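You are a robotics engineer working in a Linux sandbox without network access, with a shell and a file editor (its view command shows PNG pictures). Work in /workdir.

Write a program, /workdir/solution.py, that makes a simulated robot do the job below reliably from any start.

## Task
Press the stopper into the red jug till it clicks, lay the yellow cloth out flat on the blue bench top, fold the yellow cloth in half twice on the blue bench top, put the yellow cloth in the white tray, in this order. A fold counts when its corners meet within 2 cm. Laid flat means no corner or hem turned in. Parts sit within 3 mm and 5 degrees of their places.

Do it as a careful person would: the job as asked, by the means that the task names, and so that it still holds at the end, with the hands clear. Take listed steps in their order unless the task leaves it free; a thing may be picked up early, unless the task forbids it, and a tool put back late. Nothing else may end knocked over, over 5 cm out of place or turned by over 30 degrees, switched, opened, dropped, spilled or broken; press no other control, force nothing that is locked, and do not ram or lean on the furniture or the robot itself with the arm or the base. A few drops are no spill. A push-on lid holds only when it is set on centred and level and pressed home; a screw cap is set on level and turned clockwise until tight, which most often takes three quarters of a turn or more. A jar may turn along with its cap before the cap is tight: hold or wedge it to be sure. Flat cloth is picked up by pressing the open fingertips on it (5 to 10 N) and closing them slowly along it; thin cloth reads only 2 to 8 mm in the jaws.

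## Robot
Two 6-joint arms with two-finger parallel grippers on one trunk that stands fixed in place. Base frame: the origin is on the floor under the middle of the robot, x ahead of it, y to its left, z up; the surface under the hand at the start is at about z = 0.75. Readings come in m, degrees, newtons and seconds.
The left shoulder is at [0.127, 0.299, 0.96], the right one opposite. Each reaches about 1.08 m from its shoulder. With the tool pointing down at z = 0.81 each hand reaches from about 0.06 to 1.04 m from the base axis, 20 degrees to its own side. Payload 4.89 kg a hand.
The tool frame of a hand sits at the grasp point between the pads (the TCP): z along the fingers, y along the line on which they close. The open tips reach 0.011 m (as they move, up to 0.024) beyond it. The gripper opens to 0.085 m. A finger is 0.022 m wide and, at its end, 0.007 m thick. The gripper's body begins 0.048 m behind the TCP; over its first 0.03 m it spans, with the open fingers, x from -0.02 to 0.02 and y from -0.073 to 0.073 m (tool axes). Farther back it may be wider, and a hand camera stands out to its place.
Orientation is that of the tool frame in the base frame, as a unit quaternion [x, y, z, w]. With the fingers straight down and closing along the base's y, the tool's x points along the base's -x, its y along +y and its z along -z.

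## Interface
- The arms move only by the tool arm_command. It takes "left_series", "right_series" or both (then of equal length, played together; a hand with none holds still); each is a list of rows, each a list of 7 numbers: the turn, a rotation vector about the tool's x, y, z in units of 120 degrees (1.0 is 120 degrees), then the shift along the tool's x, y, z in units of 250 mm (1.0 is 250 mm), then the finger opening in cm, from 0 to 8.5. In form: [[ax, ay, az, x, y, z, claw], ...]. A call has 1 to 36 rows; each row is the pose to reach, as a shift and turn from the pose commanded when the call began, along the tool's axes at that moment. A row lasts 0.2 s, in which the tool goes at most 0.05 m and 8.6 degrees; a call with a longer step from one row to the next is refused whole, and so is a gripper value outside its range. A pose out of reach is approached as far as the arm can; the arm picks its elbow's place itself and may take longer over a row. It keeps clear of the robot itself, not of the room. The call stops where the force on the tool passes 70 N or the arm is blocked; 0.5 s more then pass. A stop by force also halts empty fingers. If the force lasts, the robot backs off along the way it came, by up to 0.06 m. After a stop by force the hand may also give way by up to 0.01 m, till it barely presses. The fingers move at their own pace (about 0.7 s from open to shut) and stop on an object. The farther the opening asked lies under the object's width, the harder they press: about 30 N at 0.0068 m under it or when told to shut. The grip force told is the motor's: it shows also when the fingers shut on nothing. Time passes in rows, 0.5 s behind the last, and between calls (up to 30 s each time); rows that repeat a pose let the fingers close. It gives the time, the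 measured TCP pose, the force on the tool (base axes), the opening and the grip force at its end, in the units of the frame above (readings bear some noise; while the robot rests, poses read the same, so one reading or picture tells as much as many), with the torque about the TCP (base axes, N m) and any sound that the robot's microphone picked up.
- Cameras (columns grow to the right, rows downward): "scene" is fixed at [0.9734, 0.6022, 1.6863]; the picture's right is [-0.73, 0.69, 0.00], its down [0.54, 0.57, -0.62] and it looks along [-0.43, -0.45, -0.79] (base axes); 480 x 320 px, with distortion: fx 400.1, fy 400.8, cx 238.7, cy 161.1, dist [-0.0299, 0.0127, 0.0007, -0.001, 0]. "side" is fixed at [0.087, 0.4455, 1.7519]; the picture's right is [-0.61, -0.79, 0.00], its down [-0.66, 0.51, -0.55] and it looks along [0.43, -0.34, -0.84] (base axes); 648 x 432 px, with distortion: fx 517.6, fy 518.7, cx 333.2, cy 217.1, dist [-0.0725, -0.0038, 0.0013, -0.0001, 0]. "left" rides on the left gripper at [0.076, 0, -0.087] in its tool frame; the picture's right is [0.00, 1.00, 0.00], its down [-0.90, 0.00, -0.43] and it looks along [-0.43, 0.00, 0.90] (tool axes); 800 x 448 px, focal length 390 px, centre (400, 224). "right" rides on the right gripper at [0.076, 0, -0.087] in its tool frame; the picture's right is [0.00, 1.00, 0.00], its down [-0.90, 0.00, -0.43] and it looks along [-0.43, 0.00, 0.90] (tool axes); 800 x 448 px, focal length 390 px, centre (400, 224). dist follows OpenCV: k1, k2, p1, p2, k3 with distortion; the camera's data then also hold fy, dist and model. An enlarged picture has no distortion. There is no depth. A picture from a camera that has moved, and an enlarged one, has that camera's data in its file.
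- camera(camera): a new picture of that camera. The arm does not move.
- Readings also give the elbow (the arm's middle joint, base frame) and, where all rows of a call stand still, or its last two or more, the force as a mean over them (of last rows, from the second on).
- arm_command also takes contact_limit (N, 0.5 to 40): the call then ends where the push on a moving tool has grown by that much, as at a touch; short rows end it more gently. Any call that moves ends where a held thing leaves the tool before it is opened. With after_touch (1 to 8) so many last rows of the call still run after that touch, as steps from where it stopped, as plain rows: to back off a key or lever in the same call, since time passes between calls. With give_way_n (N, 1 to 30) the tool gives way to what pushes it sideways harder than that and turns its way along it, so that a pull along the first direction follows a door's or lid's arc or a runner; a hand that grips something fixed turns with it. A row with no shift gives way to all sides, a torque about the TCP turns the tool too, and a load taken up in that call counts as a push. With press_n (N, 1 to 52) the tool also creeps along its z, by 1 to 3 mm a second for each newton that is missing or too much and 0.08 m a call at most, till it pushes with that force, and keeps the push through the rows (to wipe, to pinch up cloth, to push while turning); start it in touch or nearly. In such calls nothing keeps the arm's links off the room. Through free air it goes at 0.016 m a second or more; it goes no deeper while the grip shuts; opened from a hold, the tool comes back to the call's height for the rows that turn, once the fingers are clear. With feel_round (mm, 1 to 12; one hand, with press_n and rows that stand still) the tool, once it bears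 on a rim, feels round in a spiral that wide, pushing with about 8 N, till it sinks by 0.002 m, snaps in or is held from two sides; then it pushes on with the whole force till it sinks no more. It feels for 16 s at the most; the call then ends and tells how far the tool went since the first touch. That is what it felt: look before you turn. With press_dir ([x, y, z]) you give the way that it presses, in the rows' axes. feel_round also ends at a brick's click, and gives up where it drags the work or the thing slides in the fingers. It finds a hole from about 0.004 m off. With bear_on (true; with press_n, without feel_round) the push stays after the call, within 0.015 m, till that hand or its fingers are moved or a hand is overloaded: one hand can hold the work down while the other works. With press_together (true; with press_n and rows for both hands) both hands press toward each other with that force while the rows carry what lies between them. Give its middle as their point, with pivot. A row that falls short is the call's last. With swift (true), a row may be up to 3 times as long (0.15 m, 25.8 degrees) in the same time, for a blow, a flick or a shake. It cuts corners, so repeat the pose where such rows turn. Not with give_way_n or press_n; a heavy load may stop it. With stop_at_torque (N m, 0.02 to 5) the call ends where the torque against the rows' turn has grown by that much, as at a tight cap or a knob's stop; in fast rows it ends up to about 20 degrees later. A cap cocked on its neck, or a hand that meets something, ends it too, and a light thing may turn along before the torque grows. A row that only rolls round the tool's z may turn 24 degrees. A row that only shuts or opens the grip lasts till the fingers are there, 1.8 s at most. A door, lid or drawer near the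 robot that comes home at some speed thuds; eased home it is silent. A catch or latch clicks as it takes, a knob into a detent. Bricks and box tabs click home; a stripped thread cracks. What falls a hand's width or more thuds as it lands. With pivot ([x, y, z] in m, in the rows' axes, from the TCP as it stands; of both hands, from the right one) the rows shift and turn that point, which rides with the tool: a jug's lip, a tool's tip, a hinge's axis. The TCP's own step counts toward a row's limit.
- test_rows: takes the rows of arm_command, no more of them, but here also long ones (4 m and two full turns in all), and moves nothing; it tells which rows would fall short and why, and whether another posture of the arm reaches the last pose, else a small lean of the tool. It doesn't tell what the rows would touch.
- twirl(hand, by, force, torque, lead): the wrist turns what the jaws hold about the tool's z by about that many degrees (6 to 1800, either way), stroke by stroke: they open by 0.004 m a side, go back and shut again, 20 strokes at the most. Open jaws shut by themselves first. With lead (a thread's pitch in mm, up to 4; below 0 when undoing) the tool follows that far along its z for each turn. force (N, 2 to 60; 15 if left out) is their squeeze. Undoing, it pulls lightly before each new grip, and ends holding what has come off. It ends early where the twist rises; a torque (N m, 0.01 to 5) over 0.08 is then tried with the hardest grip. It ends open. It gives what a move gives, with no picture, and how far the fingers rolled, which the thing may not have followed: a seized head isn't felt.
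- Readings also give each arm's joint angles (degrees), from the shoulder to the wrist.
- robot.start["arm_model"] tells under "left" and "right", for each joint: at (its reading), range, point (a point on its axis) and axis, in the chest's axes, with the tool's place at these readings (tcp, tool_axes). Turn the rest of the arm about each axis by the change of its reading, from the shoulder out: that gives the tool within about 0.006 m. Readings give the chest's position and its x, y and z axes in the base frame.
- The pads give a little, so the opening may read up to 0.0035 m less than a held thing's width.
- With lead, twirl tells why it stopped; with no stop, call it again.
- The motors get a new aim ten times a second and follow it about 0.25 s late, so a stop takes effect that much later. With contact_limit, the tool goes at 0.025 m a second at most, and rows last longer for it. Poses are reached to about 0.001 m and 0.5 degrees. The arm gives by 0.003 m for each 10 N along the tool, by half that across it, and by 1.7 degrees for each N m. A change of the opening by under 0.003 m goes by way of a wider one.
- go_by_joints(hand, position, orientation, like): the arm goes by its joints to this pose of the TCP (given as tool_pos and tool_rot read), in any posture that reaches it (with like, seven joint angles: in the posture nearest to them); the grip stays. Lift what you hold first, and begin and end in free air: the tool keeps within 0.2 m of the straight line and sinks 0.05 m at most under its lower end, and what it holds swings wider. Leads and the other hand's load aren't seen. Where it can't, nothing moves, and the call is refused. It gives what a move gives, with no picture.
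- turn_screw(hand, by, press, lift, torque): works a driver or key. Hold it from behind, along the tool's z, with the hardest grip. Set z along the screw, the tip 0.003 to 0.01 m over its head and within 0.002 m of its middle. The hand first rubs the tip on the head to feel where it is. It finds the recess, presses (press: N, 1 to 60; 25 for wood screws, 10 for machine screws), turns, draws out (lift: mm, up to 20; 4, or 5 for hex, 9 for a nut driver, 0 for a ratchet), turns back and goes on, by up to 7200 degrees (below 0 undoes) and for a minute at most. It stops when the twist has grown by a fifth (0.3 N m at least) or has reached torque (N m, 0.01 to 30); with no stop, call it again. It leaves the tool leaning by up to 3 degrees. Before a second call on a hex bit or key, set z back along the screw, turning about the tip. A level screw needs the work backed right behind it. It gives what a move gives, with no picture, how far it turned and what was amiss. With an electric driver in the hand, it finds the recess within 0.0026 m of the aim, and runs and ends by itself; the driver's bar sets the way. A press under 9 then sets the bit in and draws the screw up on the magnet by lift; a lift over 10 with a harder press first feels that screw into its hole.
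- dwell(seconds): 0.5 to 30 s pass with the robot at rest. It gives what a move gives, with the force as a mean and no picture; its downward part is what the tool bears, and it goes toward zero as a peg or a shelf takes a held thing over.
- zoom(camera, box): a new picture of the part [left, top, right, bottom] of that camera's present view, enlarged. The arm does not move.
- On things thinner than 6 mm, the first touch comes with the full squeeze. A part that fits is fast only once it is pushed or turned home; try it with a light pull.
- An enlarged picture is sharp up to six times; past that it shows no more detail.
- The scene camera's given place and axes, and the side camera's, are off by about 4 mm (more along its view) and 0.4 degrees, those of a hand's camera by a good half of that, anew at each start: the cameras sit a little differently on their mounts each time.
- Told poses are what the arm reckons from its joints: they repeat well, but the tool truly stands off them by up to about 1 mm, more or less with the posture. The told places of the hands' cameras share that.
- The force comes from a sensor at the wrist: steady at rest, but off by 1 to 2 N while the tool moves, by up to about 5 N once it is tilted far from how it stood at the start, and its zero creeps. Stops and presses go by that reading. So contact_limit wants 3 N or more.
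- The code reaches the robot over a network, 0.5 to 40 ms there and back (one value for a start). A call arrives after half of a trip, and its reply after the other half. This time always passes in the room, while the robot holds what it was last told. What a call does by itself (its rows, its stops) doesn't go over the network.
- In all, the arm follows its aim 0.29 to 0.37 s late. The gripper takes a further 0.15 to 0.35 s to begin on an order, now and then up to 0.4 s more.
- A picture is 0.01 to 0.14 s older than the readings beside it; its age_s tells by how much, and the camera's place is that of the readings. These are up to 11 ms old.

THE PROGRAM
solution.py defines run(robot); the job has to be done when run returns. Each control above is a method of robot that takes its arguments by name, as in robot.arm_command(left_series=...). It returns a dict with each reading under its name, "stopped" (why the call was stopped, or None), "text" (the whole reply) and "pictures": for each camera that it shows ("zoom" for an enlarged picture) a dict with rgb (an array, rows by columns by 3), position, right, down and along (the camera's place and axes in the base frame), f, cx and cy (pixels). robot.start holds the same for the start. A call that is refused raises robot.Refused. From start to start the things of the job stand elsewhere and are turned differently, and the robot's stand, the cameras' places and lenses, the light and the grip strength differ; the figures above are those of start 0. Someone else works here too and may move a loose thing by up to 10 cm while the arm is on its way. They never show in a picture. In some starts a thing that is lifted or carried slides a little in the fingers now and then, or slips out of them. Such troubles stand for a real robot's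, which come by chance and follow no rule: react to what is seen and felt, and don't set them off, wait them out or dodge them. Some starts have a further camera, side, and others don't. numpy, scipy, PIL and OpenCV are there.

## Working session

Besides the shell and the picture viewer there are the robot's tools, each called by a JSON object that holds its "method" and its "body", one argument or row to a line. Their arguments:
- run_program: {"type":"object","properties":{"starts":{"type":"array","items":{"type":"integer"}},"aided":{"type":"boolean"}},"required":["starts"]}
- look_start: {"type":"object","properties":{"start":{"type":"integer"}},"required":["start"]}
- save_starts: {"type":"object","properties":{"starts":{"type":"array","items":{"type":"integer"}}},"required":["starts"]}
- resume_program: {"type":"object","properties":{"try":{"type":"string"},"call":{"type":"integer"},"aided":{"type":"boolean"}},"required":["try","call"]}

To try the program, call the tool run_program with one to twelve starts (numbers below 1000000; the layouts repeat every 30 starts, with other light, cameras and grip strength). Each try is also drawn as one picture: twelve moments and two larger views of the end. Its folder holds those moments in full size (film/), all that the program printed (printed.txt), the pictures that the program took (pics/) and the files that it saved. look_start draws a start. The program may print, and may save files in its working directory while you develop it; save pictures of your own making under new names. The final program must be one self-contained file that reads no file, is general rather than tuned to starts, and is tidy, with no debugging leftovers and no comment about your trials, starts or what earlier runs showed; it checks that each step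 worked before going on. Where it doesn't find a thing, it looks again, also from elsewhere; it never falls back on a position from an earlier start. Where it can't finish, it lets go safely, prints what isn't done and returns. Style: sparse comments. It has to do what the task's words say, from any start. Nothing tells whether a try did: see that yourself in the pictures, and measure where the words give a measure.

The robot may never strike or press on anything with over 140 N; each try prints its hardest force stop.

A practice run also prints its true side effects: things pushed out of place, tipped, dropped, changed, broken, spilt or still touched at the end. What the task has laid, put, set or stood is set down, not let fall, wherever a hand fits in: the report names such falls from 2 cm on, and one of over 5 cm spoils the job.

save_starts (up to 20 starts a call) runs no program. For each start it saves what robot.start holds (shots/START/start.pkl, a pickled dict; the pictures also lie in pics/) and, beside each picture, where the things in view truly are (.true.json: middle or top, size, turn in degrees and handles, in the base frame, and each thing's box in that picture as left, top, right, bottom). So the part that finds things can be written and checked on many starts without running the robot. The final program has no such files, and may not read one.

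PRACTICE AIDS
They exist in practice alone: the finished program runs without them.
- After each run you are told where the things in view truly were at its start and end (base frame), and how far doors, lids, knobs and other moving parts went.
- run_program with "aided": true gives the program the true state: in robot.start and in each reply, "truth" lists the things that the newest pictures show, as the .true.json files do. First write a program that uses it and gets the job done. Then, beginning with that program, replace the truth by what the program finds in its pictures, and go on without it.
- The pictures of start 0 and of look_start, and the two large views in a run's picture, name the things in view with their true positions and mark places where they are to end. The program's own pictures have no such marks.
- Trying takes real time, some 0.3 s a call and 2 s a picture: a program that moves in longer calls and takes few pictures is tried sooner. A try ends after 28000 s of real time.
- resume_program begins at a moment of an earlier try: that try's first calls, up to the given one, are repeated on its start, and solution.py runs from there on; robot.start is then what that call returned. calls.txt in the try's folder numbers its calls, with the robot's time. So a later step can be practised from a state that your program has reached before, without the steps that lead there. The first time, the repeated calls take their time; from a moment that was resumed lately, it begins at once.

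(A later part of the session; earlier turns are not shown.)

View /workdir/v/a.jpg

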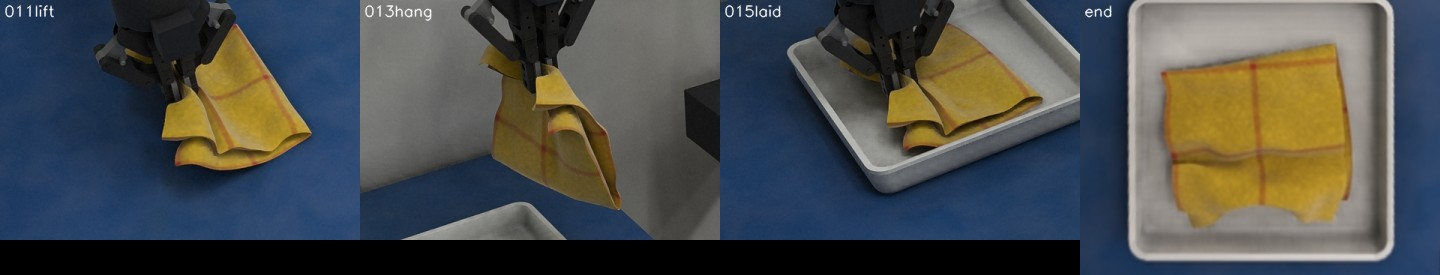

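```bash
cd /workdir; ls; wc -l src/*.py; cat mk.sh; cat src/base.py
```

```text
__pycache__
a.txt
b.txt
ds.py
fake.py
lib.py
mk.sh
pics
runs
rv.py
rv2.py
shots
show.sh
site0.py
solution.py
src
src_c3
src_c4
start0
t1.py
t10.py
t11.py
t12.py
t13.py
t14.py
t15.py
t16.py
t17.py
t2.py
t3.py
t4.py
t5.py
t6.py
t7.py
t8.py
t9.py
v
z.py
z2.py
   52 src/arm.py
   98 src/base.py
  184 src/body.py
  194 src/cloth.py
  192 src/cloth_old.py
   71 src/dbg.py
   12 src/e1.py
   23 src/e2.py
   34 src/e3.py
    7 src/e4.py
   57 src/e4h.py
  214 src/flat.py
   94 src/fold.py
  224 src/jug.py
  148 src/see.py
  124 src/shape.py
 1728 total
cd /workdir; cat src/base.py src/see.py src/shape.py src/arm.py src/body.py src/jug.py src/cloth.py src/flat.py src/fold.py "$@" > solution.py; python3 -m py_compile solution.py; date
from collections import namedtuple

import numpy as np
import cv2
from scipy import ndimage
from scipy.spatial.transform import Rotation

HANDS = ("left", "right")
UP = np.array([0.0, 0.0, 1.0])


def unit(v):
    v = np.asarray(v, float)
    return v / max(np.linalg.norm(v), 1e-12)


def down(yaw=0.0, pitch=0.0, roll=0.0):
    """Fingers down; at yaw 0 they close along y. Pitch leans the tips ahead, roll leans them left."""
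    return Rotation.from_euler("YXZ", [-pitch, roll, yaw], degrees=True) * Rotation.from_quat([0, 1, 0, 0])


def angles(rot):
    pitch, roll, yaw = (rot * down().inv()).as_euler("YXZ", degrees=True)
    return np.array([yaw, -pitch, roll])


def heading(deg):
    return np.array([np.cos(np.radians(deg)), np.sin(np.radians(deg))])


def turned(v, deg):
    return np.asarray(v) @ np.array([heading(deg), heading(deg + 90)])


def bearing(v):
    return float(np.degrees(np.arctan2(v[1], v[0])))


def wrap(deg, period=360):
    return (deg + period / 2) % period - period / 2


def at(xy, z):
    return np.array([xy[0], xy[1], z], float)


def norm(v):
    return np.linalg.norm(v, axis=-1)


def blueness(rgb):
    r, g, b = np.moveaxis(rgb, -1, 0)
    return (b - np.maximum(r, 0.75 * g)) / (rgb.max(-1) + 8)


class Cam:
    def __init__(self, pic, jaws=None):
        self.jaws = jaws
        self.rgb = np.ascontiguousarray(pic["rgb"])
        self.pos = np.array(pic["position"], float)
        self.R = np.array([pic["right"], pic["down"], pic["along"]], float)
        self.K = np.array([[pic["f"], 0, pic["cx"]], [0, pic.get("fy") or pic["f"], pic["cy"]], [0, 0, 1.0]])
        dist = pic.get("dist")
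        self.dist = np.zeros(5) if dist is None else np.array(dist, float)
        self.h, self.w = self.rgb.shape[:2]
        blue = blueness(cv2.blur(self.rgb, (5, 5))[::4, ::4].astype(np.float32))
        self.bench_blue = np.percentile(blue[blue > 0.2], 60) if (blue > 0.2).mean() > 0.03 else 0.45

    def project(self, pts):
        q = (np.asarray(pts, float) - self.pos) @ self.R.T
        z = np.maximum(q[..., 2], 1e-6)
        x, y = np.clip(q[..., 0] / z, -2, 2), np.clip(q[..., 1] / z, -2, 2)
        k1, k2, p1, p2, k3 = self.dist
        r2 = x * x + y * y
        s = 1 + r2 * (k1 + r2 * (k2 + r2 * k3))
        xd = x * s + 2 * p1 * x * y + p2 * (r2 + 2 * x * x)
        yd = y * s + p1 * (r2 + 2 * y * y) + 2 * p2 * x * y
        return np.stack([xd * self.K[0, 0] + self.K[0, 2] - 0.5, yd * self.K[1, 1] + self.K[1, 2] - 0.5], -1)

    def shows(self, u, v):
        """Whether these pixels lie in the picture and clear of the camera's own fingers."""
        seen = (u > 1) & (u < self.w - 2) & (v > 1) & (v < self.h - 2)
        if self.jaws is None:
            return seen
        side, low = np.abs(u - self.K[0, 2]) / self.K[0, 0], (v - self.K[1, 2]) / self.K[1, 1]
        if self.jaws > 8:
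            return seen & ((side < 0.31) | (low < np.clip(side - 0.39, 0.11, 0.41)))
        return seen & ((low < 0.12) | ((side < 0.073 * self.jaws - 0.03) & (low < 0.4)))

    def rays(self, px):
        px = np.asarray(px, float)
        n = cv2.undistortPoints(px.reshape(-1, 1, 2) + 0.5, self.K, self.dist).reshape(-1, 2)
        d = np.c_[n, np.ones(len(n))] @ self.R
        return (d / np.linalg.norm(d, axis=1, keepdims=True)).reshape(px.shape[:-1] + (3,))

    def on_plane(self, px, z):
        d = self.rays(px)
        return self.pos + d * ((z - self.pos[2]) / d[..., 2])[..., None]
```

```bash
cd /workdir; cat src/see.py src/shape.py
```

```text
BENCH_Z = 0.75
BENCH_DEPTH = 0.67
MOUTH_Z = BENCH_Z + 0.167
JUG_TOP = BENCH_Z + 0.2
STOPPER_R = 0.024
STOPPER_H = 0.041
TRAY_RIM = BENCH_Z + 0.032


class Map:
    """A picture seen from straight above on a level plane: rows run along x, columns along y."""

    def __init__(self, cams, middle, half, res, z=BENCH_Z):
        half = np.broadcast_to(half, 2)
        self.res, self.z = res, z
        self.origin = np.asarray(middle[:2], float) - half
        self.xy = self.place(np.moveaxis(np.indices(np.round(2 * half / res).astype(int) + 1), 0, -1))
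        pts = np.dstack([self.xy, np.full(self.xy.shape[:2], z)])
        self.seen = np.zeros(pts.shape[:2], bool)
        self.rgb = np.zeros(pts.shape, np.float32)
        cams = cams if isinstance(cams, list) else [cams]
        for cam in cams:
            u, v = np.moveaxis(cam.project(pts).astype(np.float32), -1, 0)
            smooth = cv2.GaussianBlur(cam.rgb.astype(np.float32), (0, 0), 0.7)
            self.rgb[~self.seen] = cv2.remap(smooth, u, v, cv2.INTER_LINEAR, borderMode=cv2.BORDER_REPLICATE)[~self.seen]
            self.seen |= cam.shows(u, v) & ((pts - cam.pos) @ cam.R[2] > 0.02)
        r, g, b = np.moveaxis(self.rgb, -1, 0)
        self.light = self.rgb.max(-1)
        top = self.light + 8
        self.blue = blueness(self.rgb) / cams[0].bench_blue
        self.red = (r - np.maximum(g, b)) / top
        self.yellow = (np.minimum(r, 1.25 * g) - np.maximum(b, 1.6 * (g - r))) / top * (g < 1.25 * r)

    def place(self, cell):
        return self.origin + np.asarray(cell) * self.res

    def cell(self, xy):
        return (np.asarray(xy)[..., :2] - self.origin) / self.res

    def ring(self, values, inner, outer):
        n = int(np.ceil(outer / self.res)) + 1
        r = np.hypot(*np.mgrid[-n:n + 1, -n:n + 1])
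        kernel = np.clip(outer / self.res - r + 0.5, 0, 1) * np.clip(r - inner / self.res + 0.5, 0, 1)
        kernel = (kernel / kernel.sum()).astype(np.float32)
        weight = cv2.filter2D(self.seen.astype(np.float32), -1, kernel, borderType=cv2.BORDER_CONSTANT)
        total = cv2.filter2D((values * self.seen).astype(np.float32), -1, kernel, borderType=cv2.BORDER_CONSTANT)
        return np.where(weight > 0.8, total / np.maximum(weight, 0.1), np.nan)

    def peak(self, score):
        score = np.nan_to_num(score, nan=-9)
        cell = np.unravel_index(score.argmax(), score.shape)
        return self.place(cell), float(score[cell])


def largest(mask):
    labels, n = ndimage.label(mask)
    return labels == 1 + np.bincount(labels.ravel())[1:].argmax() if n else mask


def opened(mask, cells):
    kernel = cv2.getStructuringElement(cv2.MORPH_ELLIPSE, (cells, cells))
    return cv2.morphologyEx(mask.astype(np.uint8), cv2.MORPH_OPEN, kernel) > 0


def inside(xy, box, margin=0.0):
    return ((xy >= box[0] + margin) & (xy <= box[1] - margin)).all(-1)


def find_bench(cams):
    """The lower and upper corner of the blue top, as far as it is seen."""
    maps = [Map(c, (0.75, 0), (0.65, 0.95), 0.005) for c in cams]
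    seen = np.any([m.seen for m in maps], 0)
    blue = largest(opened(np.any([m.seen & (m.blue > 0.62) & (m.light > 25) for m in maps], 0), 3))
    if blue.sum() < 4000:
        return None
    span = [slice(None), slice(None)]
    for axis in (0, 1, 0, 1):
        cut = tuple(slice(None) if a == axis else span[a] for a in (0, 1))
        count = blue[cut].sum(1 - axis)
        run = np.flatnonzero(largest((count > 0.12 * seen[cut].sum(1 - axis)) & (count > 6)))
        span[axis] = slice(run[0], run[-1] + 1)
    return maps[0].place([[s.start for s in span], [s.stop - 1 for s in span]])


def find_tray(cam, bench):
    """Middle, half size and turn of the tray's rim, and whether all of it is in view."""
    m = Map(cam, bench.mean(0), (bench[1] - bench[0]) / 2 + 0.03, 0.002, TRAY_RIM)
    pale = (m.light - m.rgb.min(-1) < 0.36 * m.light) & (m.blue < 0.55) & m.seen
    if not pale.any():
        return None
    pale &= m.light > 0.4 * np.percentile(m.light[m.seen], 98)
    pale &= inside(cam.pos[:2] + (m.xy - cam.pos[:2]) * (cam.pos[2] - BENCH_Z) / (cam.pos[2] - TRAY_RIM), bench, 0.012)
    pale = largest(opened(ndimage.binary_fill_holes(pale), 7))
    if pale.sum() * m.res ** 2 < 0.015:
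        return None
    middle, size, turn = cv2.minAreaRect(np.argwhere(pale).astype(np.float32))
    if abs(wrap(turn, 180)) > 45:
        size = size[::-1]
    whole = m.seen[ndimage.binary_dilation(pale, iterations=4)].all()
    return m.place(middle), np.array(size) * m.res / 2, wrap(turn, 90), whole


def find_red(cam, bench):
    m = Map(cam, bench.mean(0), (bench[1] - bench[0]) / 2 + 0.08, 0.004, BENCH_Z + 0.13)
    red = largest(opened((m.red > 0.3) & (m.yellow < 0.2) & m.seen, 2))
    return (m.xy[red].mean(0), red.sum() * m.res ** 2) if red.sum() * m.res ** 2 > 0.0007 else None


def find_mouth(cam, near, reach=0.13):
    score = 0
    for half, res in ((reach + 0.03, 0.001), (0.028, 0.00025)):
        m = Map(cam, near, half, res, MOUTH_Z)
        red = np.clip(m.red, 0, 0.5) / 0.5
        if res > 0.0005:
            near, score = m.peak(m.ring(red, 0.016, 0.024) - m.ring(red, 0, 0.014))
        else:
            near, _ = m.peak(m.ring(red, 0.0152, 0.0172) - m.ring(red, 0.0128, 0.0148))
    return near if score > 0.5 else None


def find_stopper(cam, near, reach, foot=BENCH_Z, bench=None):
    """Where a colourless disc of the stopper's size stands out, and how clearly."""
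    score = 0
    for half, res in ((np.asarray(reach) + 0.04, 0.002), (0.04, 0.0005)):
        m = Map(cam, near, half, res, foot + 0.034)
        level = np.median(np.r_[m.blue[m.seen & (m.blue > 0.35)], 0.8])
        colour = np.maximum(m.blue / level, np.maximum(m.red, m.yellow) / 0.3)
        colour = np.clip((colour - 0.4) / 0.4, 0, 1) * np.clip(m.light / 45, 0, 1)
        if res > 0.001:
            contrast = m.ring(colour, STOPPER_R + 0.005, STOPPER_R + 0.013) - m.ring(colour, 0, STOPPER_R - 0.002)
            near, score = m.peak(contrast if bench is None else np.where(inside(m.xy, bench), contrast, -1))
        else:
            near, _ = m.peak(m.ring(colour, STOPPER_R, STOPPER_R + 0.003) - m.ring(colour, STOPPER_R - 0.003, STOPPER_R))
    return near, score


def find_handle(cams, axis):
    """The bearing of the jug's handle, from views on opposite sides."""
    turns = np.arange(0, 360, 2.0)
    total = np.zeros(len(turns))
    for radius, z, weight in ((0.036, 0.175, 1), (0.042, 0.172, 1), (0.05, 0.168, 2), (0.056, 0.162, 2)):
        maps = [Map(c, axis, 0.07, 0.001, BENCH_Z + z) for c in cams]
        red = np.min([np.clip(m.red / 0.4, 0, 1) for m in maps], 0)
        line = ndimage.map_coordinates(red, maps[0].cell(axis + radius * heading(turns).T).T, order=1)
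        total += weight * line + (np.roll(line, len(turns) // 2) * 0.5 if weight == 1 else 0)
    return float(turns[ndimage.gaussian_filter1d(total, 5, mode="wrap").argmax()])


SIDE = 0.335
CELL = 0.028


Side = namedtuple("Side", "start middle out length ragged missing")


class Outline:
    """The cloth's outline on the bench, counter-clockwise in steps of 2 mm."""

    STEP = 0.002

    def __init__(self, cams, middle, half, bench, res=0.001, z=BENCH_Z + 0.002):
        m = self.map = Map(cams, middle, half, res, z)
        field = m.seen & inside(m.xy, bench, -0.03)
        core = largest(opened((m.yellow > 0.3) & field, int(0.005 / res) | 1))
        near = cv2.distanceTransform((~core).astype(np.uint8), cv2.DIST_L2, 3) * res < 0.014
        warm = (m.rgb[..., 0] - m.rgb[..., 2]) / (m.light + 8) > 0.17
        jug = opened((m.red > 0.45) & (m.yellow < 0.1), int(0.013 / res) | 1)
        warm &= ~ndimage.binary_dilation(jug, iterations=int(0.003 / res)) & inside(m.xy, bench, 0.004)
        self.mask = ndimage.binary_fill_holes(largest(opened(core | (warm & near & field), 3)))
        self.area = self.mask.sum() * res ** 2
        self.found = self.area > 0.0015
        if not self.found:
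            return
        rim = max(cv2.findContours(self.mask.astype(np.uint8), cv2.RETR_EXTERNAL, cv2.CHAIN_APPROX_NONE)[0], key=len)[:, 0, ::-1]
        if cv2.contourArea(np.ascontiguousarray(rim), True) < 0:
            rim = rim[::-1]
        line = ndimage.gaussian_filter1d(m.place(rim), 1.5, axis=0, mode="wrap")
        run = np.r_[0, np.cumsum(norm(np.diff(line, axis=0)))]
        marks = np.arange(0, run[-1], self.STEP)
        self.points = np.stack([np.interp(marks, run, line[:, k]) for k in (0, 1)], 1)
        hidden = cv2.distanceTransform(np.pad(m.seen, 1).astype(np.uint8), cv2.DIST_L2, 3)[1:-1, 1:-1] * res
        self.cut = ndimage.map_coordinates(hidden, m.cell(self.points).T, order=0) < 0.004
        self.whole = not self.cut.any()
        self.middle = m.xy[self.mask].mean(0)

    def arms(self, length):
        k = int(round(length / self.STEP))
        return np.roll(self.points, -k, 0) - self.points, np.roll(self.points, k, 0) - self.points

    def angle(self, length):
        a, b = self.arms(length)
        return np.degrees(np.arctan2(a[:, 0] * b[:, 1] - a[:, 1] * b[:, 0], (a * b).sum(1))) % 360

    def inward(self, i, length=0.024):
        a, _ = self.arms(length)
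        return turned(unit(a[i]), self.angle(length)[i] / 2)

    def covers(self, xy):
        return ndimage.map_coordinates(self.mask.astype(np.uint8), self.map.cell(np.atleast_2d(xy)).T, order=0) > 0

    def stretch(self, i, first, last):
        return self.points[np.arange(i + first, i + last, 1 if last > first else -1) % len(self.points)]

    def tips(self):
        """Indices of the convex corners."""
        sharp = (self.angle(0.012) + self.angle(0.024)) / 2
        peak = (sharp == ndimage.minimum_filter1d(sharp, 17, mode="wrap")) & (sharp < 150)
        return np.flatnonzero(peak & (ndimage.maximum_filter1d(self.cut, 9, mode="wrap") == 0))

    def hems(self, i, length=0.04):
        """Lines fitted to both sides of a tip: where they meet, their directions and how rough they are."""
        lines = []
        for sign in (1, -1):
            p = self.stretch(i, 3 * sign, int(length / self.STEP) * sign)
            _, s, axes = np.linalg.svd(p - p.mean(0), full_matrices=False)
            lines.append((p.mean(0), axes[0] * np.sign(axes[0] @ (p[-1] - p[0])), s[1] / np.sqrt(len(p))))
        (p, a, ra), (q, b, rb) = lines
        t = np.linalg.lstsq(np.c_[a, -b], q - p, rcond=0.05)[0]
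        return p + t[0] * a, a, b, max(ra, rb)

    def cornerness(self, i):
        """How much a tip looks like one of the cloth's own corners, 0 to 1."""
        meet, a, b, rough = self.hems(i, 0.026)
        spread = bearing(b) - bearing(a)
        off = spread % 360 - 88
        blunt = norm(self.stretch(i, -4, 5) - meet).min()
        return float(np.exp(-(off / (16 if off > 0 else 30)) ** 2 - (max(blunt - 0.002, 0) / 0.002) ** 2 - (rough / 0.0012) ** 2))

    def grip(self, i, toward, corner=False):
        """Where to pinch by this point of the outline: across the hem that runs toward the other hand."""
        if corner or self.cornerness(i) > 0.3:
            meet, a, b, _ = self.hems(i, 0.045)
            hem, across = (a, turned(a, 90)) if a @ toward > b @ toward else (b, turned(b, -90))
            if norm(meet - self.points[i]) > 0.005:
                meet = self.points[i]
            return dict(edge=meet, hem=hem, axis=across, xy=meet + CELL * across + 0.014 * hem)
        return dict(edge=self.points[i], axis=self.inward(i), xy=self.points[i] + 0.03 * self.inward(i))

    def nearest(self, xy):
        return self.points[norm(self.points - xy).argmin()]

    def quad(self):
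        """The four corners of the rectangle that the outline comes nearest to, each side fitted by itself."""
        box = cv2.boxPoints(cv2.minAreaRect(self.points.astype(np.float32))).astype(float)
        if cv2.contourArea(box.astype(np.float32), True) < 0:
            box = box[::-1]
        ends = [norm(self.points - c).argmin() for c in box]
        lines = []
        for i, j in zip(ends, np.roll(ends, -1)):
            n = max((j - i) % len(self.points), 8)
            p = self.stretch(i, n // 8, n - n // 8)
            vx, vy, x, y = cv2.fitLine(p.astype(np.float32), cv2.DIST_L1, 0, 1e-4, 1e-3).ravel()
            lines.append((np.array([x, y]), np.array([vx, vy])))
        corners = []
        for (p, a), (q, b) in zip(lines[-1:] + lines, lines):
            corners.append(p + a * np.linalg.lstsq(np.c_[a, -b], q - p, rcond=0.05)[0][0])
        return np.array(corners, float)

    def sides(self):
        """For each side of the quad: how far the outline strays from it, and how far it keeps from its first corner."""
        q, sides = self.quad(), []
        for a, b in zip(q, np.roll(q, -1, 0)):
            gaps = [norm(self.points - a - (b - a) * t).min() for t in np.linspace(0, 1, 21)]
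            sides.append(Side(a, (a + b) / 2, turned(unit(b - a), -90), norm(b - a), max(gaps[2:-2]), gaps[0]))
        return sides

    def reach(self, xy, way):
        """How far the cloth goes on from this point."""
        run = np.arange(0, 0.4, self.STEP)
        return run[self.covers(xy + run[:, None] * way).argmin()]
```

```bash
cd /workdir; cat src/arm.py src/body.py
```

```text
class Arm:
    """Joint model of one arm, for reach and clearance checks."""

    def __init__(self, start, hand):
        m = start["arm_model"][hand]
        chest, axes = np.array(start["chest position"]), np.array(start["chest axes"])
        self.keep = [i for i, r in enumerate(m["range"]) if r[1] > r[0]]
        self.at = np.radians(m["at"])[self.keep]
        self.range = np.radians(m["range"])[self.keep]
        self.point = np.array(m["point"])[self.keep] @ axes + chest
        self.axis = np.array([unit(a) for a in np.array(m["axis"])[self.keep] @ axes])
        self.tcp = np.array(m["tcp"]) @ axes + chest
        self.tool = Rotation.from_quat(start[hand + "_tool_rot"]).as_matrix()
        self.cross = np.array([np.cross(np.eye(3), a) for a in self.axis])

    def forward(self, q):
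        R, t = np.eye(3), np.zeros(3)
        points, axes = [], []
        for p, a, K, d in zip(self.point, self.axis, self.cross, q - self.at):
            points.append(R @ p + t)
            axes.append(R @ a)
            R = R @ (np.eye(3) + np.sin(d) * K + (1 - np.cos(d)) * K @ K)
            t = points[-1] - R @ p
        return R @ self.tcp + t, R @ self.tool, np.array(points), np.array(axes)

    def solve(self, p, r, q):
        goal = r.as_matrix()
        for _ in range(40):
            tcp, R, points, axes = self.forward(q)
            err = np.r_[p - tcp, 0.3 * cv2.Rodrigues(goal @ R.T)[0].ravel()]
            if np.linalg.norm(err) < 5e-4:
                return q if q[2] > np.radians(14) and abs(np.sin(q[4])) > 0.25 else None
            J = np.vstack([np.cross(axes, tcp - points).T, 0.3 * axes.T])
            dq = J.T @ np.linalg.solve(J @ J.T + 1e-4 * np.eye(6), err)
            q = np.clip(q + dq * min(1, 0.4 / np.abs(dq).max()), self.range[:, 0], self.range[:, 1])
        return None

    def spheres(self, q, claw):
        """Rows of x, y, z and radius that cover the arm from the elbow down."""
        tcp, R, points, _ = self.forward(q)
        elbow, wrist1, wrist2 = points[2:5]
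        hub = tcp - 0.242 * R[:, 2]
        balls = [(*(elbow + (wrist1 - elbow) * t), 0.045) for t in np.linspace(0, 1, 8)]
        balls += [(*elbow, 0.07), (*wrist1, 0.055), (*(wrist1 + wrist2) / 2, 0.045), (*wrist2, 0.048), (*hub, 0.048)]
        balls += [(*(tcp - d * R[:, 2]), 0.043) for d in (0.09, 0.13, 0.18)]
        balls += [(*(tcp + R @ [0.076, 0, -0.087]), 0.032)]
        for side in (-1, 1):
            balls += [(*(tcp + R @ [0, side * (claw / 200 + out), z]), r)
                      for out, z, r in ((0.004, 0.01, 0.013), (0.014, -0.02, 0.018), (0.012, -0.05, 0.022))]
        return np.array(balls)


class Failed(Exception):
    pass


class Unsafe(Failed):
    pass


class Body:
    """Motion in the base frame. A pose is (position, (yaw, pitch, roll), claw in cm)."""

    def __init__(self, robot):
        self.robot = robot
        self.now = robot.start
        self.claw = {h: 8.5 for h in HANDS}
        self.arms = {h: Arm(robot.start, h) for h in HANDS}
        self.bench = None
        self.tray = None
        self.jug = None
        self.handle = None
        self.clicked = False

    def pos(self, hand):
        return np.array(self.now[hand + "_tool_pos"], float)

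    def rot(self, hand):
        return Rotation.from_quat(self.now[hand + "_tool_rot"])

    def gap(self, hand):
        return float(self.now[hand + "_finger_gap"])

    def force(self, hand):
        return np.array(self.now[hand + "_contact_force"], float)

    def joints(self, hand):
        return np.radians(self.now[hand + "_joint angles"])[self.arms[hand].keep]

    def attitude(self, hand):
        """Yaw, pitch and roll, with the yaw counted as the wrist has wound it."""
        a, q = angles(self.rot(hand)), np.degrees(self.joints(hand))
        wound = (q[0] - q[5]) * self.arms[hand].axis[0, 2]
        a[0] = wound + wrap(a[0] - wound)
        return a

    def solve(self, hand, p, a):
        a, q = np.r_[a, 0, 0][:3], self.joints(hand)
        q[5] = q[0] - np.radians(a[0]) * self.arms[hand].axis[0, 2]
        return self.arms[hand].solve(p, down(*a), q)

    def call(self, name, **args):
        reply = getattr(self.robot, name)(**args)
        if "left_tool_pos" in reply:
            self.now = reply
        self.clicked |= "snap" in reply["text"]
        return reply

    def look(self, camera):
        return Cam(self.call("camera", camera=camera)["pictures"][camera], self.claw.get(camera))

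    def zoom(self, camera, box):
        return Cam(self.call("zoom", camera=camera, box=[int(round(b)) for b in box])["pictures"]["zoom"])

    def rows(self, hand, poses):
        p0, r0 = self.pos(hand), self.rot(hand).inv()
        return [[*((r0 * down(*a)).as_rotvec(degrees=True) / 120).tolist(), *(r0.apply(p - p0) / 0.25).tolist(), float(c)]
                for p, a, c in poses]

    def play(self, tracks, **options):
        n = len(next(iter(tracks.values())))
        for i in range(0, n, 36):
            part = {h: t[i:i + 36] for h, t in tracks.items()}
            reply = self.call("arm_command", **{h + "_series": self.rows(h, t) for h, t in part.items()}, **options)
            for h, t in part.items():
                self.claw[h] = t[-1][2]
            if reply["stopped"]:
                break
        return reply

    def plan(self, legs, step=0.042, turn=7.5):
        """Cuts legs, each {hand: pose} with None for 'as it is', into rows."""
        state = {h: (self.pos(h), self.attitude(h), self.claw[h]) for h in HANDS if any(h in leg for leg in legs)}
        tracks = {h: [] for h in state}
        for leg in legs:
            goal, n = {}, leg.get("rows", 1)
            for h, old in state.items():
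                p, a, c = (o if v is None else v for o, v in zip(old, tuple(leg.get(h, ())) + (None,) * 3))
                goal[h] = (np.array(p, float), np.r_[a, 0, 0][:3].astype(float), c)
                n = max(n, norm(goal[h][0] - old[0]) / leg.get("step", step), norm(goal[h][1] - old[1]) / turn)
            n = int(np.ceil(n))
            for h, (p0, a0, c0) in state.items():
                p1, a1, c1 = goal[h]
                for t in np.arange(1, n + 1) / n:
                    tracks[h].append((p0 + (p1 - p0) * t, a0 + (a1 - a0) * t, c0 + (c1 - c0) * t if leg.get("ease") else c1))
                tracks[h] += [tracks[h][-1]] * leg.get("rest", 0)
            state = goal
        return tracks

    def room(self, balls, near=None):
        """The least gap between these spheres and the walls or the jug."""
        p, r = balls[:, :3], balls[:, 3]
        gaps = [1.0]
        if self.bench is not None:
            gaps += [(p[:, 1] - r - self.bench[0, 1]).min() + 0.01, (self.bench[1, 0] - p[:, 0] - r).min() - 0.02]
        if self.tray is not None and near != "tray":
            middle, half, turn = self.tray[:3]
            out = norm(np.maximum(np.abs(turned(p[:, :2] - middle, -turn)) - half, 0))
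            gaps.append((np.hypot(out, np.maximum(p[:, 2] - TRAY_RIM, 0)) - r).min() - 0.004)
        if self.jug is not None and near != "jug":
            posts = [(self.jug, 0.037, JUG_TOP - 0.07), (self.jug, 0.028, JUG_TOP - 0.025)]
            if self.handle is None:
                posts += [(self.jug, 0.065, JUG_TOP - 0.065)]
            else:
                posts += [(self.jug + d * heading(self.handle), 0.016, JUG_TOP - 0.03) for d in (0.047, -0.03)]
            for xy, radius, top in posts:
                gaps.append((np.hypot(norm(p[:, :2] - xy), np.maximum(p[:, 2] - top, 0)) - radius - r).min())
        return min(gaps)

    def safe(self, tracks, near=None, margin=0.006):
        """Whether all rows are in reach and clear of the walls, the jug and the other arm."""
        q = {h: self.joints(h) for h in HANDS}
        balls = {h: self.arms[h].spheres(q[h], self.claw[h]) for h in HANDS}

        def gap():
            a, b = balls.values()
            between = (norm(a[:, None, :3] - b[None, :, :3]) - a[:, None, 3] - b[None, :, 3]).min()
            return min(between - 0.01, *(self.room(balls[h], near) for h in tracks))

        least = min(margin, gap() - 0.002)
        for row in zip(*tracks.values()):
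            for h, (p, a, claw) in zip(tracks, row):
                q[h] = self.arms[h].solve(p, down(*a), q[h])
                if q[h] is None:
                    self.why = ("reach", h, p, a)
                    return False
                balls[h] = self.arms[h].spheres(q[h], claw)
            if gap() < least:
                self.why = ("gap", gap(), [self.room(balls[h], near) for h in tracks], row)
                return False
        return True

    def go(self, *legs, step=0.042, turn=7.5, near=None, **options):
        tracks = self.plan(legs, step, turn)
        if not self.safe(tracks, near):
            raise Unsafe("no clear way for the arm", self.why)
        return self.play(tracks, **options)

    def move(self, hand, p=None, a=None, claw=None, rows=1, rest=0, **options):
        return self.go({hand: (p, a, claw), "rows": rows, "rest": rest}, **options)

    def within_reach(self, hand, p, a):
        """The point, drawn toward the shoulder as far as the arm needs."""
        arm, p = self.arms[hand], np.array(p, float)
        for _ in range(30):
            q = self.solve(hand, p, a)
            if q is not None and q[2] > np.radians(20):
                break
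            p[:2] += 0.012 * unit(arm.point[0, :2] - p[:2])
        return p

    def route(self, goals, then=(), floor=BENCH_Z + 0.11):
        """Legs that bring the hands to their goals over whatever stands between, or None."""
        for height in (floor, JUG_TOP + 0.05, JUG_TOP + 0.11):
            for turn_late in (False, True):
                rise, cross = {}, {}
                for h, (p, a, claw) in goals.items():
                    here, now = self.pos(h), self.attitude(h)
                    a = now if a is None else a
                    if here[2] < height - 0.005 and (norm(here[:2] - p[:2]) > 0.02 or abs(now[0] - np.ravel(a)[0]) > 10):
                        rise[h] = (self.within_reach(h, at(here, height), now),)
                        cross[h] = (self.within_reach(h, at(p, max(height, p[2])), a), None if turn_late else a, claw)
                    elif here[2] >= height - 0.005:
                        cross[h] = (self.within_reach(h, at(p, max(height, p[2])), a), None if turn_late else a, claw)
                legs = [leg for leg in (rise, cross) if leg] + [dict(goals, rest=1)]
                if self.safe(self.plan(legs + list(then))):
                    return legs
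        return None

    def travel(self, goals, **options):
        legs = self.route(goals, **options)
        if legs is None:
            raise Unsafe("no clear way for the arm", self.why)
        return self.go(*legs)
```

```bash
cd /workdir; cat src/jug.py
```

```text
class Bench(Body):
    """Finds the things on the bench."""

    def __init__(self, robot):
        super().__init__(robot)
        self.views = []
        self.lens_error = np.zeros(2)

    def aside(self, hand):
        y = 0.5 if hand == "left" else max(self.bench[0, 1] + 0.15, -0.48)
        return np.array([0.46, y, JUG_TOP + 0.11]), (0, 0, 0), 8.5

    def survey(self, ahead=0.64, left=0.0):
        goals = {"left": (np.array([ahead, 0.27 + left, 1.2]), (0, -22), None),
                 "right": (np.array([ahead, -0.14 + min(left, 0) / 2, 1.2]), (0, -22), 8.5)}
        self.travel({h: (self.within_reach(h, p, a), a, c) for h, (p, a, c) in goals.items()})
        self.views = [self.look(h) for h in HANDS]
        return self.views

    def search(self, find, what):
        """Looks from one place after another till find makes something of the pictures."""
        for place in (None, (0.64, 0), (0.52, 0.13), (0.76, 0.1), (0.52, -0.12), (0.76, -0.1)):
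            try:
                views = self.views if place is None else self.survey(*place)
            except Unsafe:
                continue
            for cam in views:
                found = find(cam)
                if found is not None:
                    return found
        raise Failed(f"the {what} was not found")

    def overview(self):
        first = [Cam(self.robot.start["pictures"][h], 8.5) for h in HANDS]
        self.bench = self.search(lambda cam: find_bench(first + self.views), "blue bench top")
        self.bench[1, 0] = max(self.bench[1, 0], self.bench[0, 0] + BENCH_DEPTH)

        def tray(cam):
            found = find_tray(cam, self.bench)
            return found if found is not None and found[1].min() > 0.08 else None

        self.tray = self.search(tray, "white tray")


class JugWork(Bench):
    HAND = "left"

    def __init__(self, robot):
        super().__init__(robot)
        self.stoppered = False
        self.home = None

    def free_yaw(self, xy, z, claw, prefer=0.0):
        """The yaw nearest to the preferred one that leaves the most room at this place."""
        arm, options = self.arms[self.HAND], []
        for yaw in np.arange(-135, 136, 15.0):
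            q = self.solve(self.HAND, at(xy, z), yaw)
            if q is not None:
                options.append((min(self.room(arm.spheres(q, claw)), 0.035) - 0.00005 * abs(yaw - prefer), yaw))
        if not options:
            raise Failed("the stopper is out of reach")
        return max(options)[1]

    def seen_at(self, xy):
        return xy - turned(self.lens_error, self.attitude(self.HAND)[0])

    def neck_from(self, xy, yaw):
        """Looks down on the jug: the picture and the neck's place in it. Notes whether the stopper sits there."""
        self.travel({self.HAND: (at(xy, JUG_TOP + 0.08), yaw, 8.5), "right": self.aside("right")})
        cam = self.look(self.HAND)
        mouth = find_mouth(cam, xy)
        knob, score = find_stopper(cam, xy, 0.13, JUG_TOP - STOPPER_H)
        self.stoppered = mouth is None and score > 0.8
        self.log("neck", mouth, knob, score)
        return cam, knob if self.stoppered else mouth

    def locate_jug(self):
        """Looks at the neck from two opposite sides, which also tells how the camera sits."""
        def red(cam):
            return max(filter(None, (find_red(c, self.bench) for c in self.views)), key=lambda f: f[1], default=None)

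        for _ in range(4):
            guess = self.search(red, "red jug")[0]
            self.views, self.jug, self.handle = [], guess, None
            first, neck = self.neck_from(guess, -90)
            if neck is not None and norm(neck - guess) > 0.035:
                first, neck = self.neck_from(neck, -90)
            if neck is None:
                continue
            second, again = self.neck_from(2 * neck - self.pos(self.HAND)[:2], 90)
            if again is not None and norm(again - neck) < 0.016:
                self.jug = (neck + again) / 2
                self.lens_error = turned((again - neck) / 2, -90)
                self.handle = find_handle([first, second], self.jug)
                return
        raise Failed("the jug's mouth was not found")

    def check_jug(self):
        """Ends above the jug, lined up with its handle, and sure of where it stands."""
        for _ in range(3):
            if self.handle is not None:
                neck = self.neck_from(self.jug, wrap(self.handle, 180))[1]
                if neck is not None and norm(self.seen_at(neck) - self.jug) < 0.008:
                    self.jug = self.seen_at(neck)
                    return
            self.views = []
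            self.locate_jug()
        raise Failed("the jug was not found again")

    def stopper_in_view(self, cam):
        xy, score = find_stopper(cam, self.bench.mean(0), (self.bench[1] - self.bench[0]) / 2, bench=self.bench)
        return xy if score > 0.82 and (self.jug is None or norm(xy - self.jug) > 0.05) else None

    def take_stopper(self, xy):
        hand, grip_z = self.HAND, BENCH_Z + STOPPER_H + 0.001
        for _ in range(6):
            if xy is None:
                self.views = []
                xy = self.search(self.stopper_in_view, "stopper")
            yaw = self.free_yaw(xy, grip_z, 7.5, self.attitude(hand)[0])
            self.travel({hand: (at(xy, BENCH_Z + 0.12), yaw, 7.5)})
            found, score = find_stopper(self.look(hand), xy, 0.12, bench=self.bench)
            if score < 0.8:
                xy = None
                continue
            moved, xy = norm(found - xy) > 0.02, self.seen_at(found)
            if moved:
                continue
            self.go({hand: (at(xy, grip_z + 0.04),)}, {hand: (at(xy, grip_z),), "step": 0.014})
            self.move(hand, claw=3.8)
            if abs(self.gap(hand) - 2 * STOPPER_R) < 0.005:
                return
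            self.go({hand: (None, None, 7.5)}, {hand: (at(xy, BENCH_Z + 0.12),)})
        raise Failed("the stopper could not be picked up")

    def set_stopper(self):
        """Sets the held stopper into the mouth; False if it was lost on the way."""
        hand = self.HAND
        seat = self.pos(hand)[2] - BENCH_Z + MOUTH_Z - 0.004
        self.move(hand, at(self.pos(hand), seat + 0.08))
        for _ in range(5):
            if self.gap(hand) > 2 * STOPPER_R - 0.006:
                self.move(hand, at(self.jug, seat + 0.08), rest=1, near="jug")
            if self.gap(hand) < 2 * STOPPER_R - 0.006:
                return False
            mouth = find_mouth(self.look(hand), self.jug)
            self.log("mouth", None if mouth is None else self.seen_at(mouth) - self.jug)
            if mouth is None:
                self.views = []
                self.jug, self.handle = self.search(lambda cam: find_red(cam, self.bench), "red jug")[0], None
                continue
            off, self.jug = norm(self.seen_at(mouth) - self.jug), self.seen_at(mouth)
            if off > 0.008:
                self.handle = None
            if off < 0.003:
                break
        else:
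            raise Failed("the jug's mouth was not found")
        self.move(hand, at(self.jug, seat + 0.022), rest=1, near="jug")
        self.move(hand, at(self.jug, seat - 0.018), step=0.003, contact_limit=4, near="jug")
        self.log("touch", self.pos(hand)[2] - seat)
        if self.pos(hand)[2] > seat + 0.007:
            self.move(hand, rows=3, press_n=8, feel_round=4, near="jug")
        self.move(hand, claw=6.5, near="jug")
        self.move(hand, at(self.jug, JUG_TOP + 0.08), near="jug")
        return True

    def push_stopper(self):
        """Presses on the stopper with the shut fingertips; True if it has clicked home."""
        hand = self.HAND
        self.move(hand, at(self.jug, JUG_TOP + 0.045), None, 0.0, rest=3, near="jug")
        self.move(hand, at(self.jug, JUG_TOP + 0.018), step=0.004, contact_limit=4, near="jug")
        if self.force(hand)[2] > 1 or self.now["stopped"]:
            self.move(hand, rows=5, press_n=25, near="jug")
        home = abs(self.pos(hand)[2] - JUG_TOP - 0.025) < 0.0015
        self.log("top", self.pos(hand)[2], self.clicked)
        self.move(hand, at(self.jug, JUG_TOP + 0.08), near="jug")
        return self.clicked or home

    def stopper_jug(self):
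        xy = self.search(self.stopper_in_view, "stopper")
        self.locate_jug()
        for _ in range(5):
            if not self.stoppered:
                self.take_stopper(xy)
                xy, self.clicked = None, False
                self.set_stopper()
            self.check_jug()
            if self.stoppered and self.push_stopper():
                return
        raise Failed("the stopper did not click home")

    def shift_jug(self, goal, handle=None):
        """Carries the jug just above the bench, along its front edge, till it is seen to stand at the goal."""
        hand, grip_z = self.HAND, BENCH_Z + 0.175
        for _ in range(5):
            self.check_jug()
            self.home = self.home or (self.jug, self.handle)
            turn = 0 if handle is None else wrap(handle - self.handle)
            if norm(self.jug - goal) < 0.015 and abs(turn) < 12:
                return
            lane = np.array([self.bench[0, 0] + 0.085, min(self.jug[1], goal[1])])
            lane[0] = min(lane[0], max(self.jug[0], goal[0]))
            way = [lane, goal] if abs(self.jug[1] - goal[1]) > 0.05 else [goal]
            yaw = self.attitude(hand)[0] + turn
            self.move(hand, at(self.jug, grip_z), None, 8.5, step=0.025, near="jug", rest=1)
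            self.move(hand, claw=3.0, near="jug")
            self.go({hand: (at(self.jug, grip_z + 0.006),)}, *({hand: (at(xy, grip_z + 0.006), yaw)} for xy in way), step=0.024, near="jug")
            held = not self.now["stopped"] and self.gap(hand) > 0.04
            if held:
                self.move(hand, at(goal, grip_z - 0.004), step=0.003, contact_limit=4, near="jug")
            self.log("jug down", held, self.pos(hand)[2] - grip_z)
            self.jug, self.handle = self.pos(hand)[:2], self.handle + turn if held else None
            self.go({hand: (None, None, 8.5)}, {hand: (at(self.jug, JUG_TOP + 0.08),)}, near="jug")
        raise Failed("the jug could not be moved")

    def park_jug(self):
        self.shift_jug(np.array([self.bench[0, 0] + 0.065, self.bench[1, 1] - 0.07]))

    def return_jug(self):
        if self.home:
            self.shift_jug(*self.home)
```

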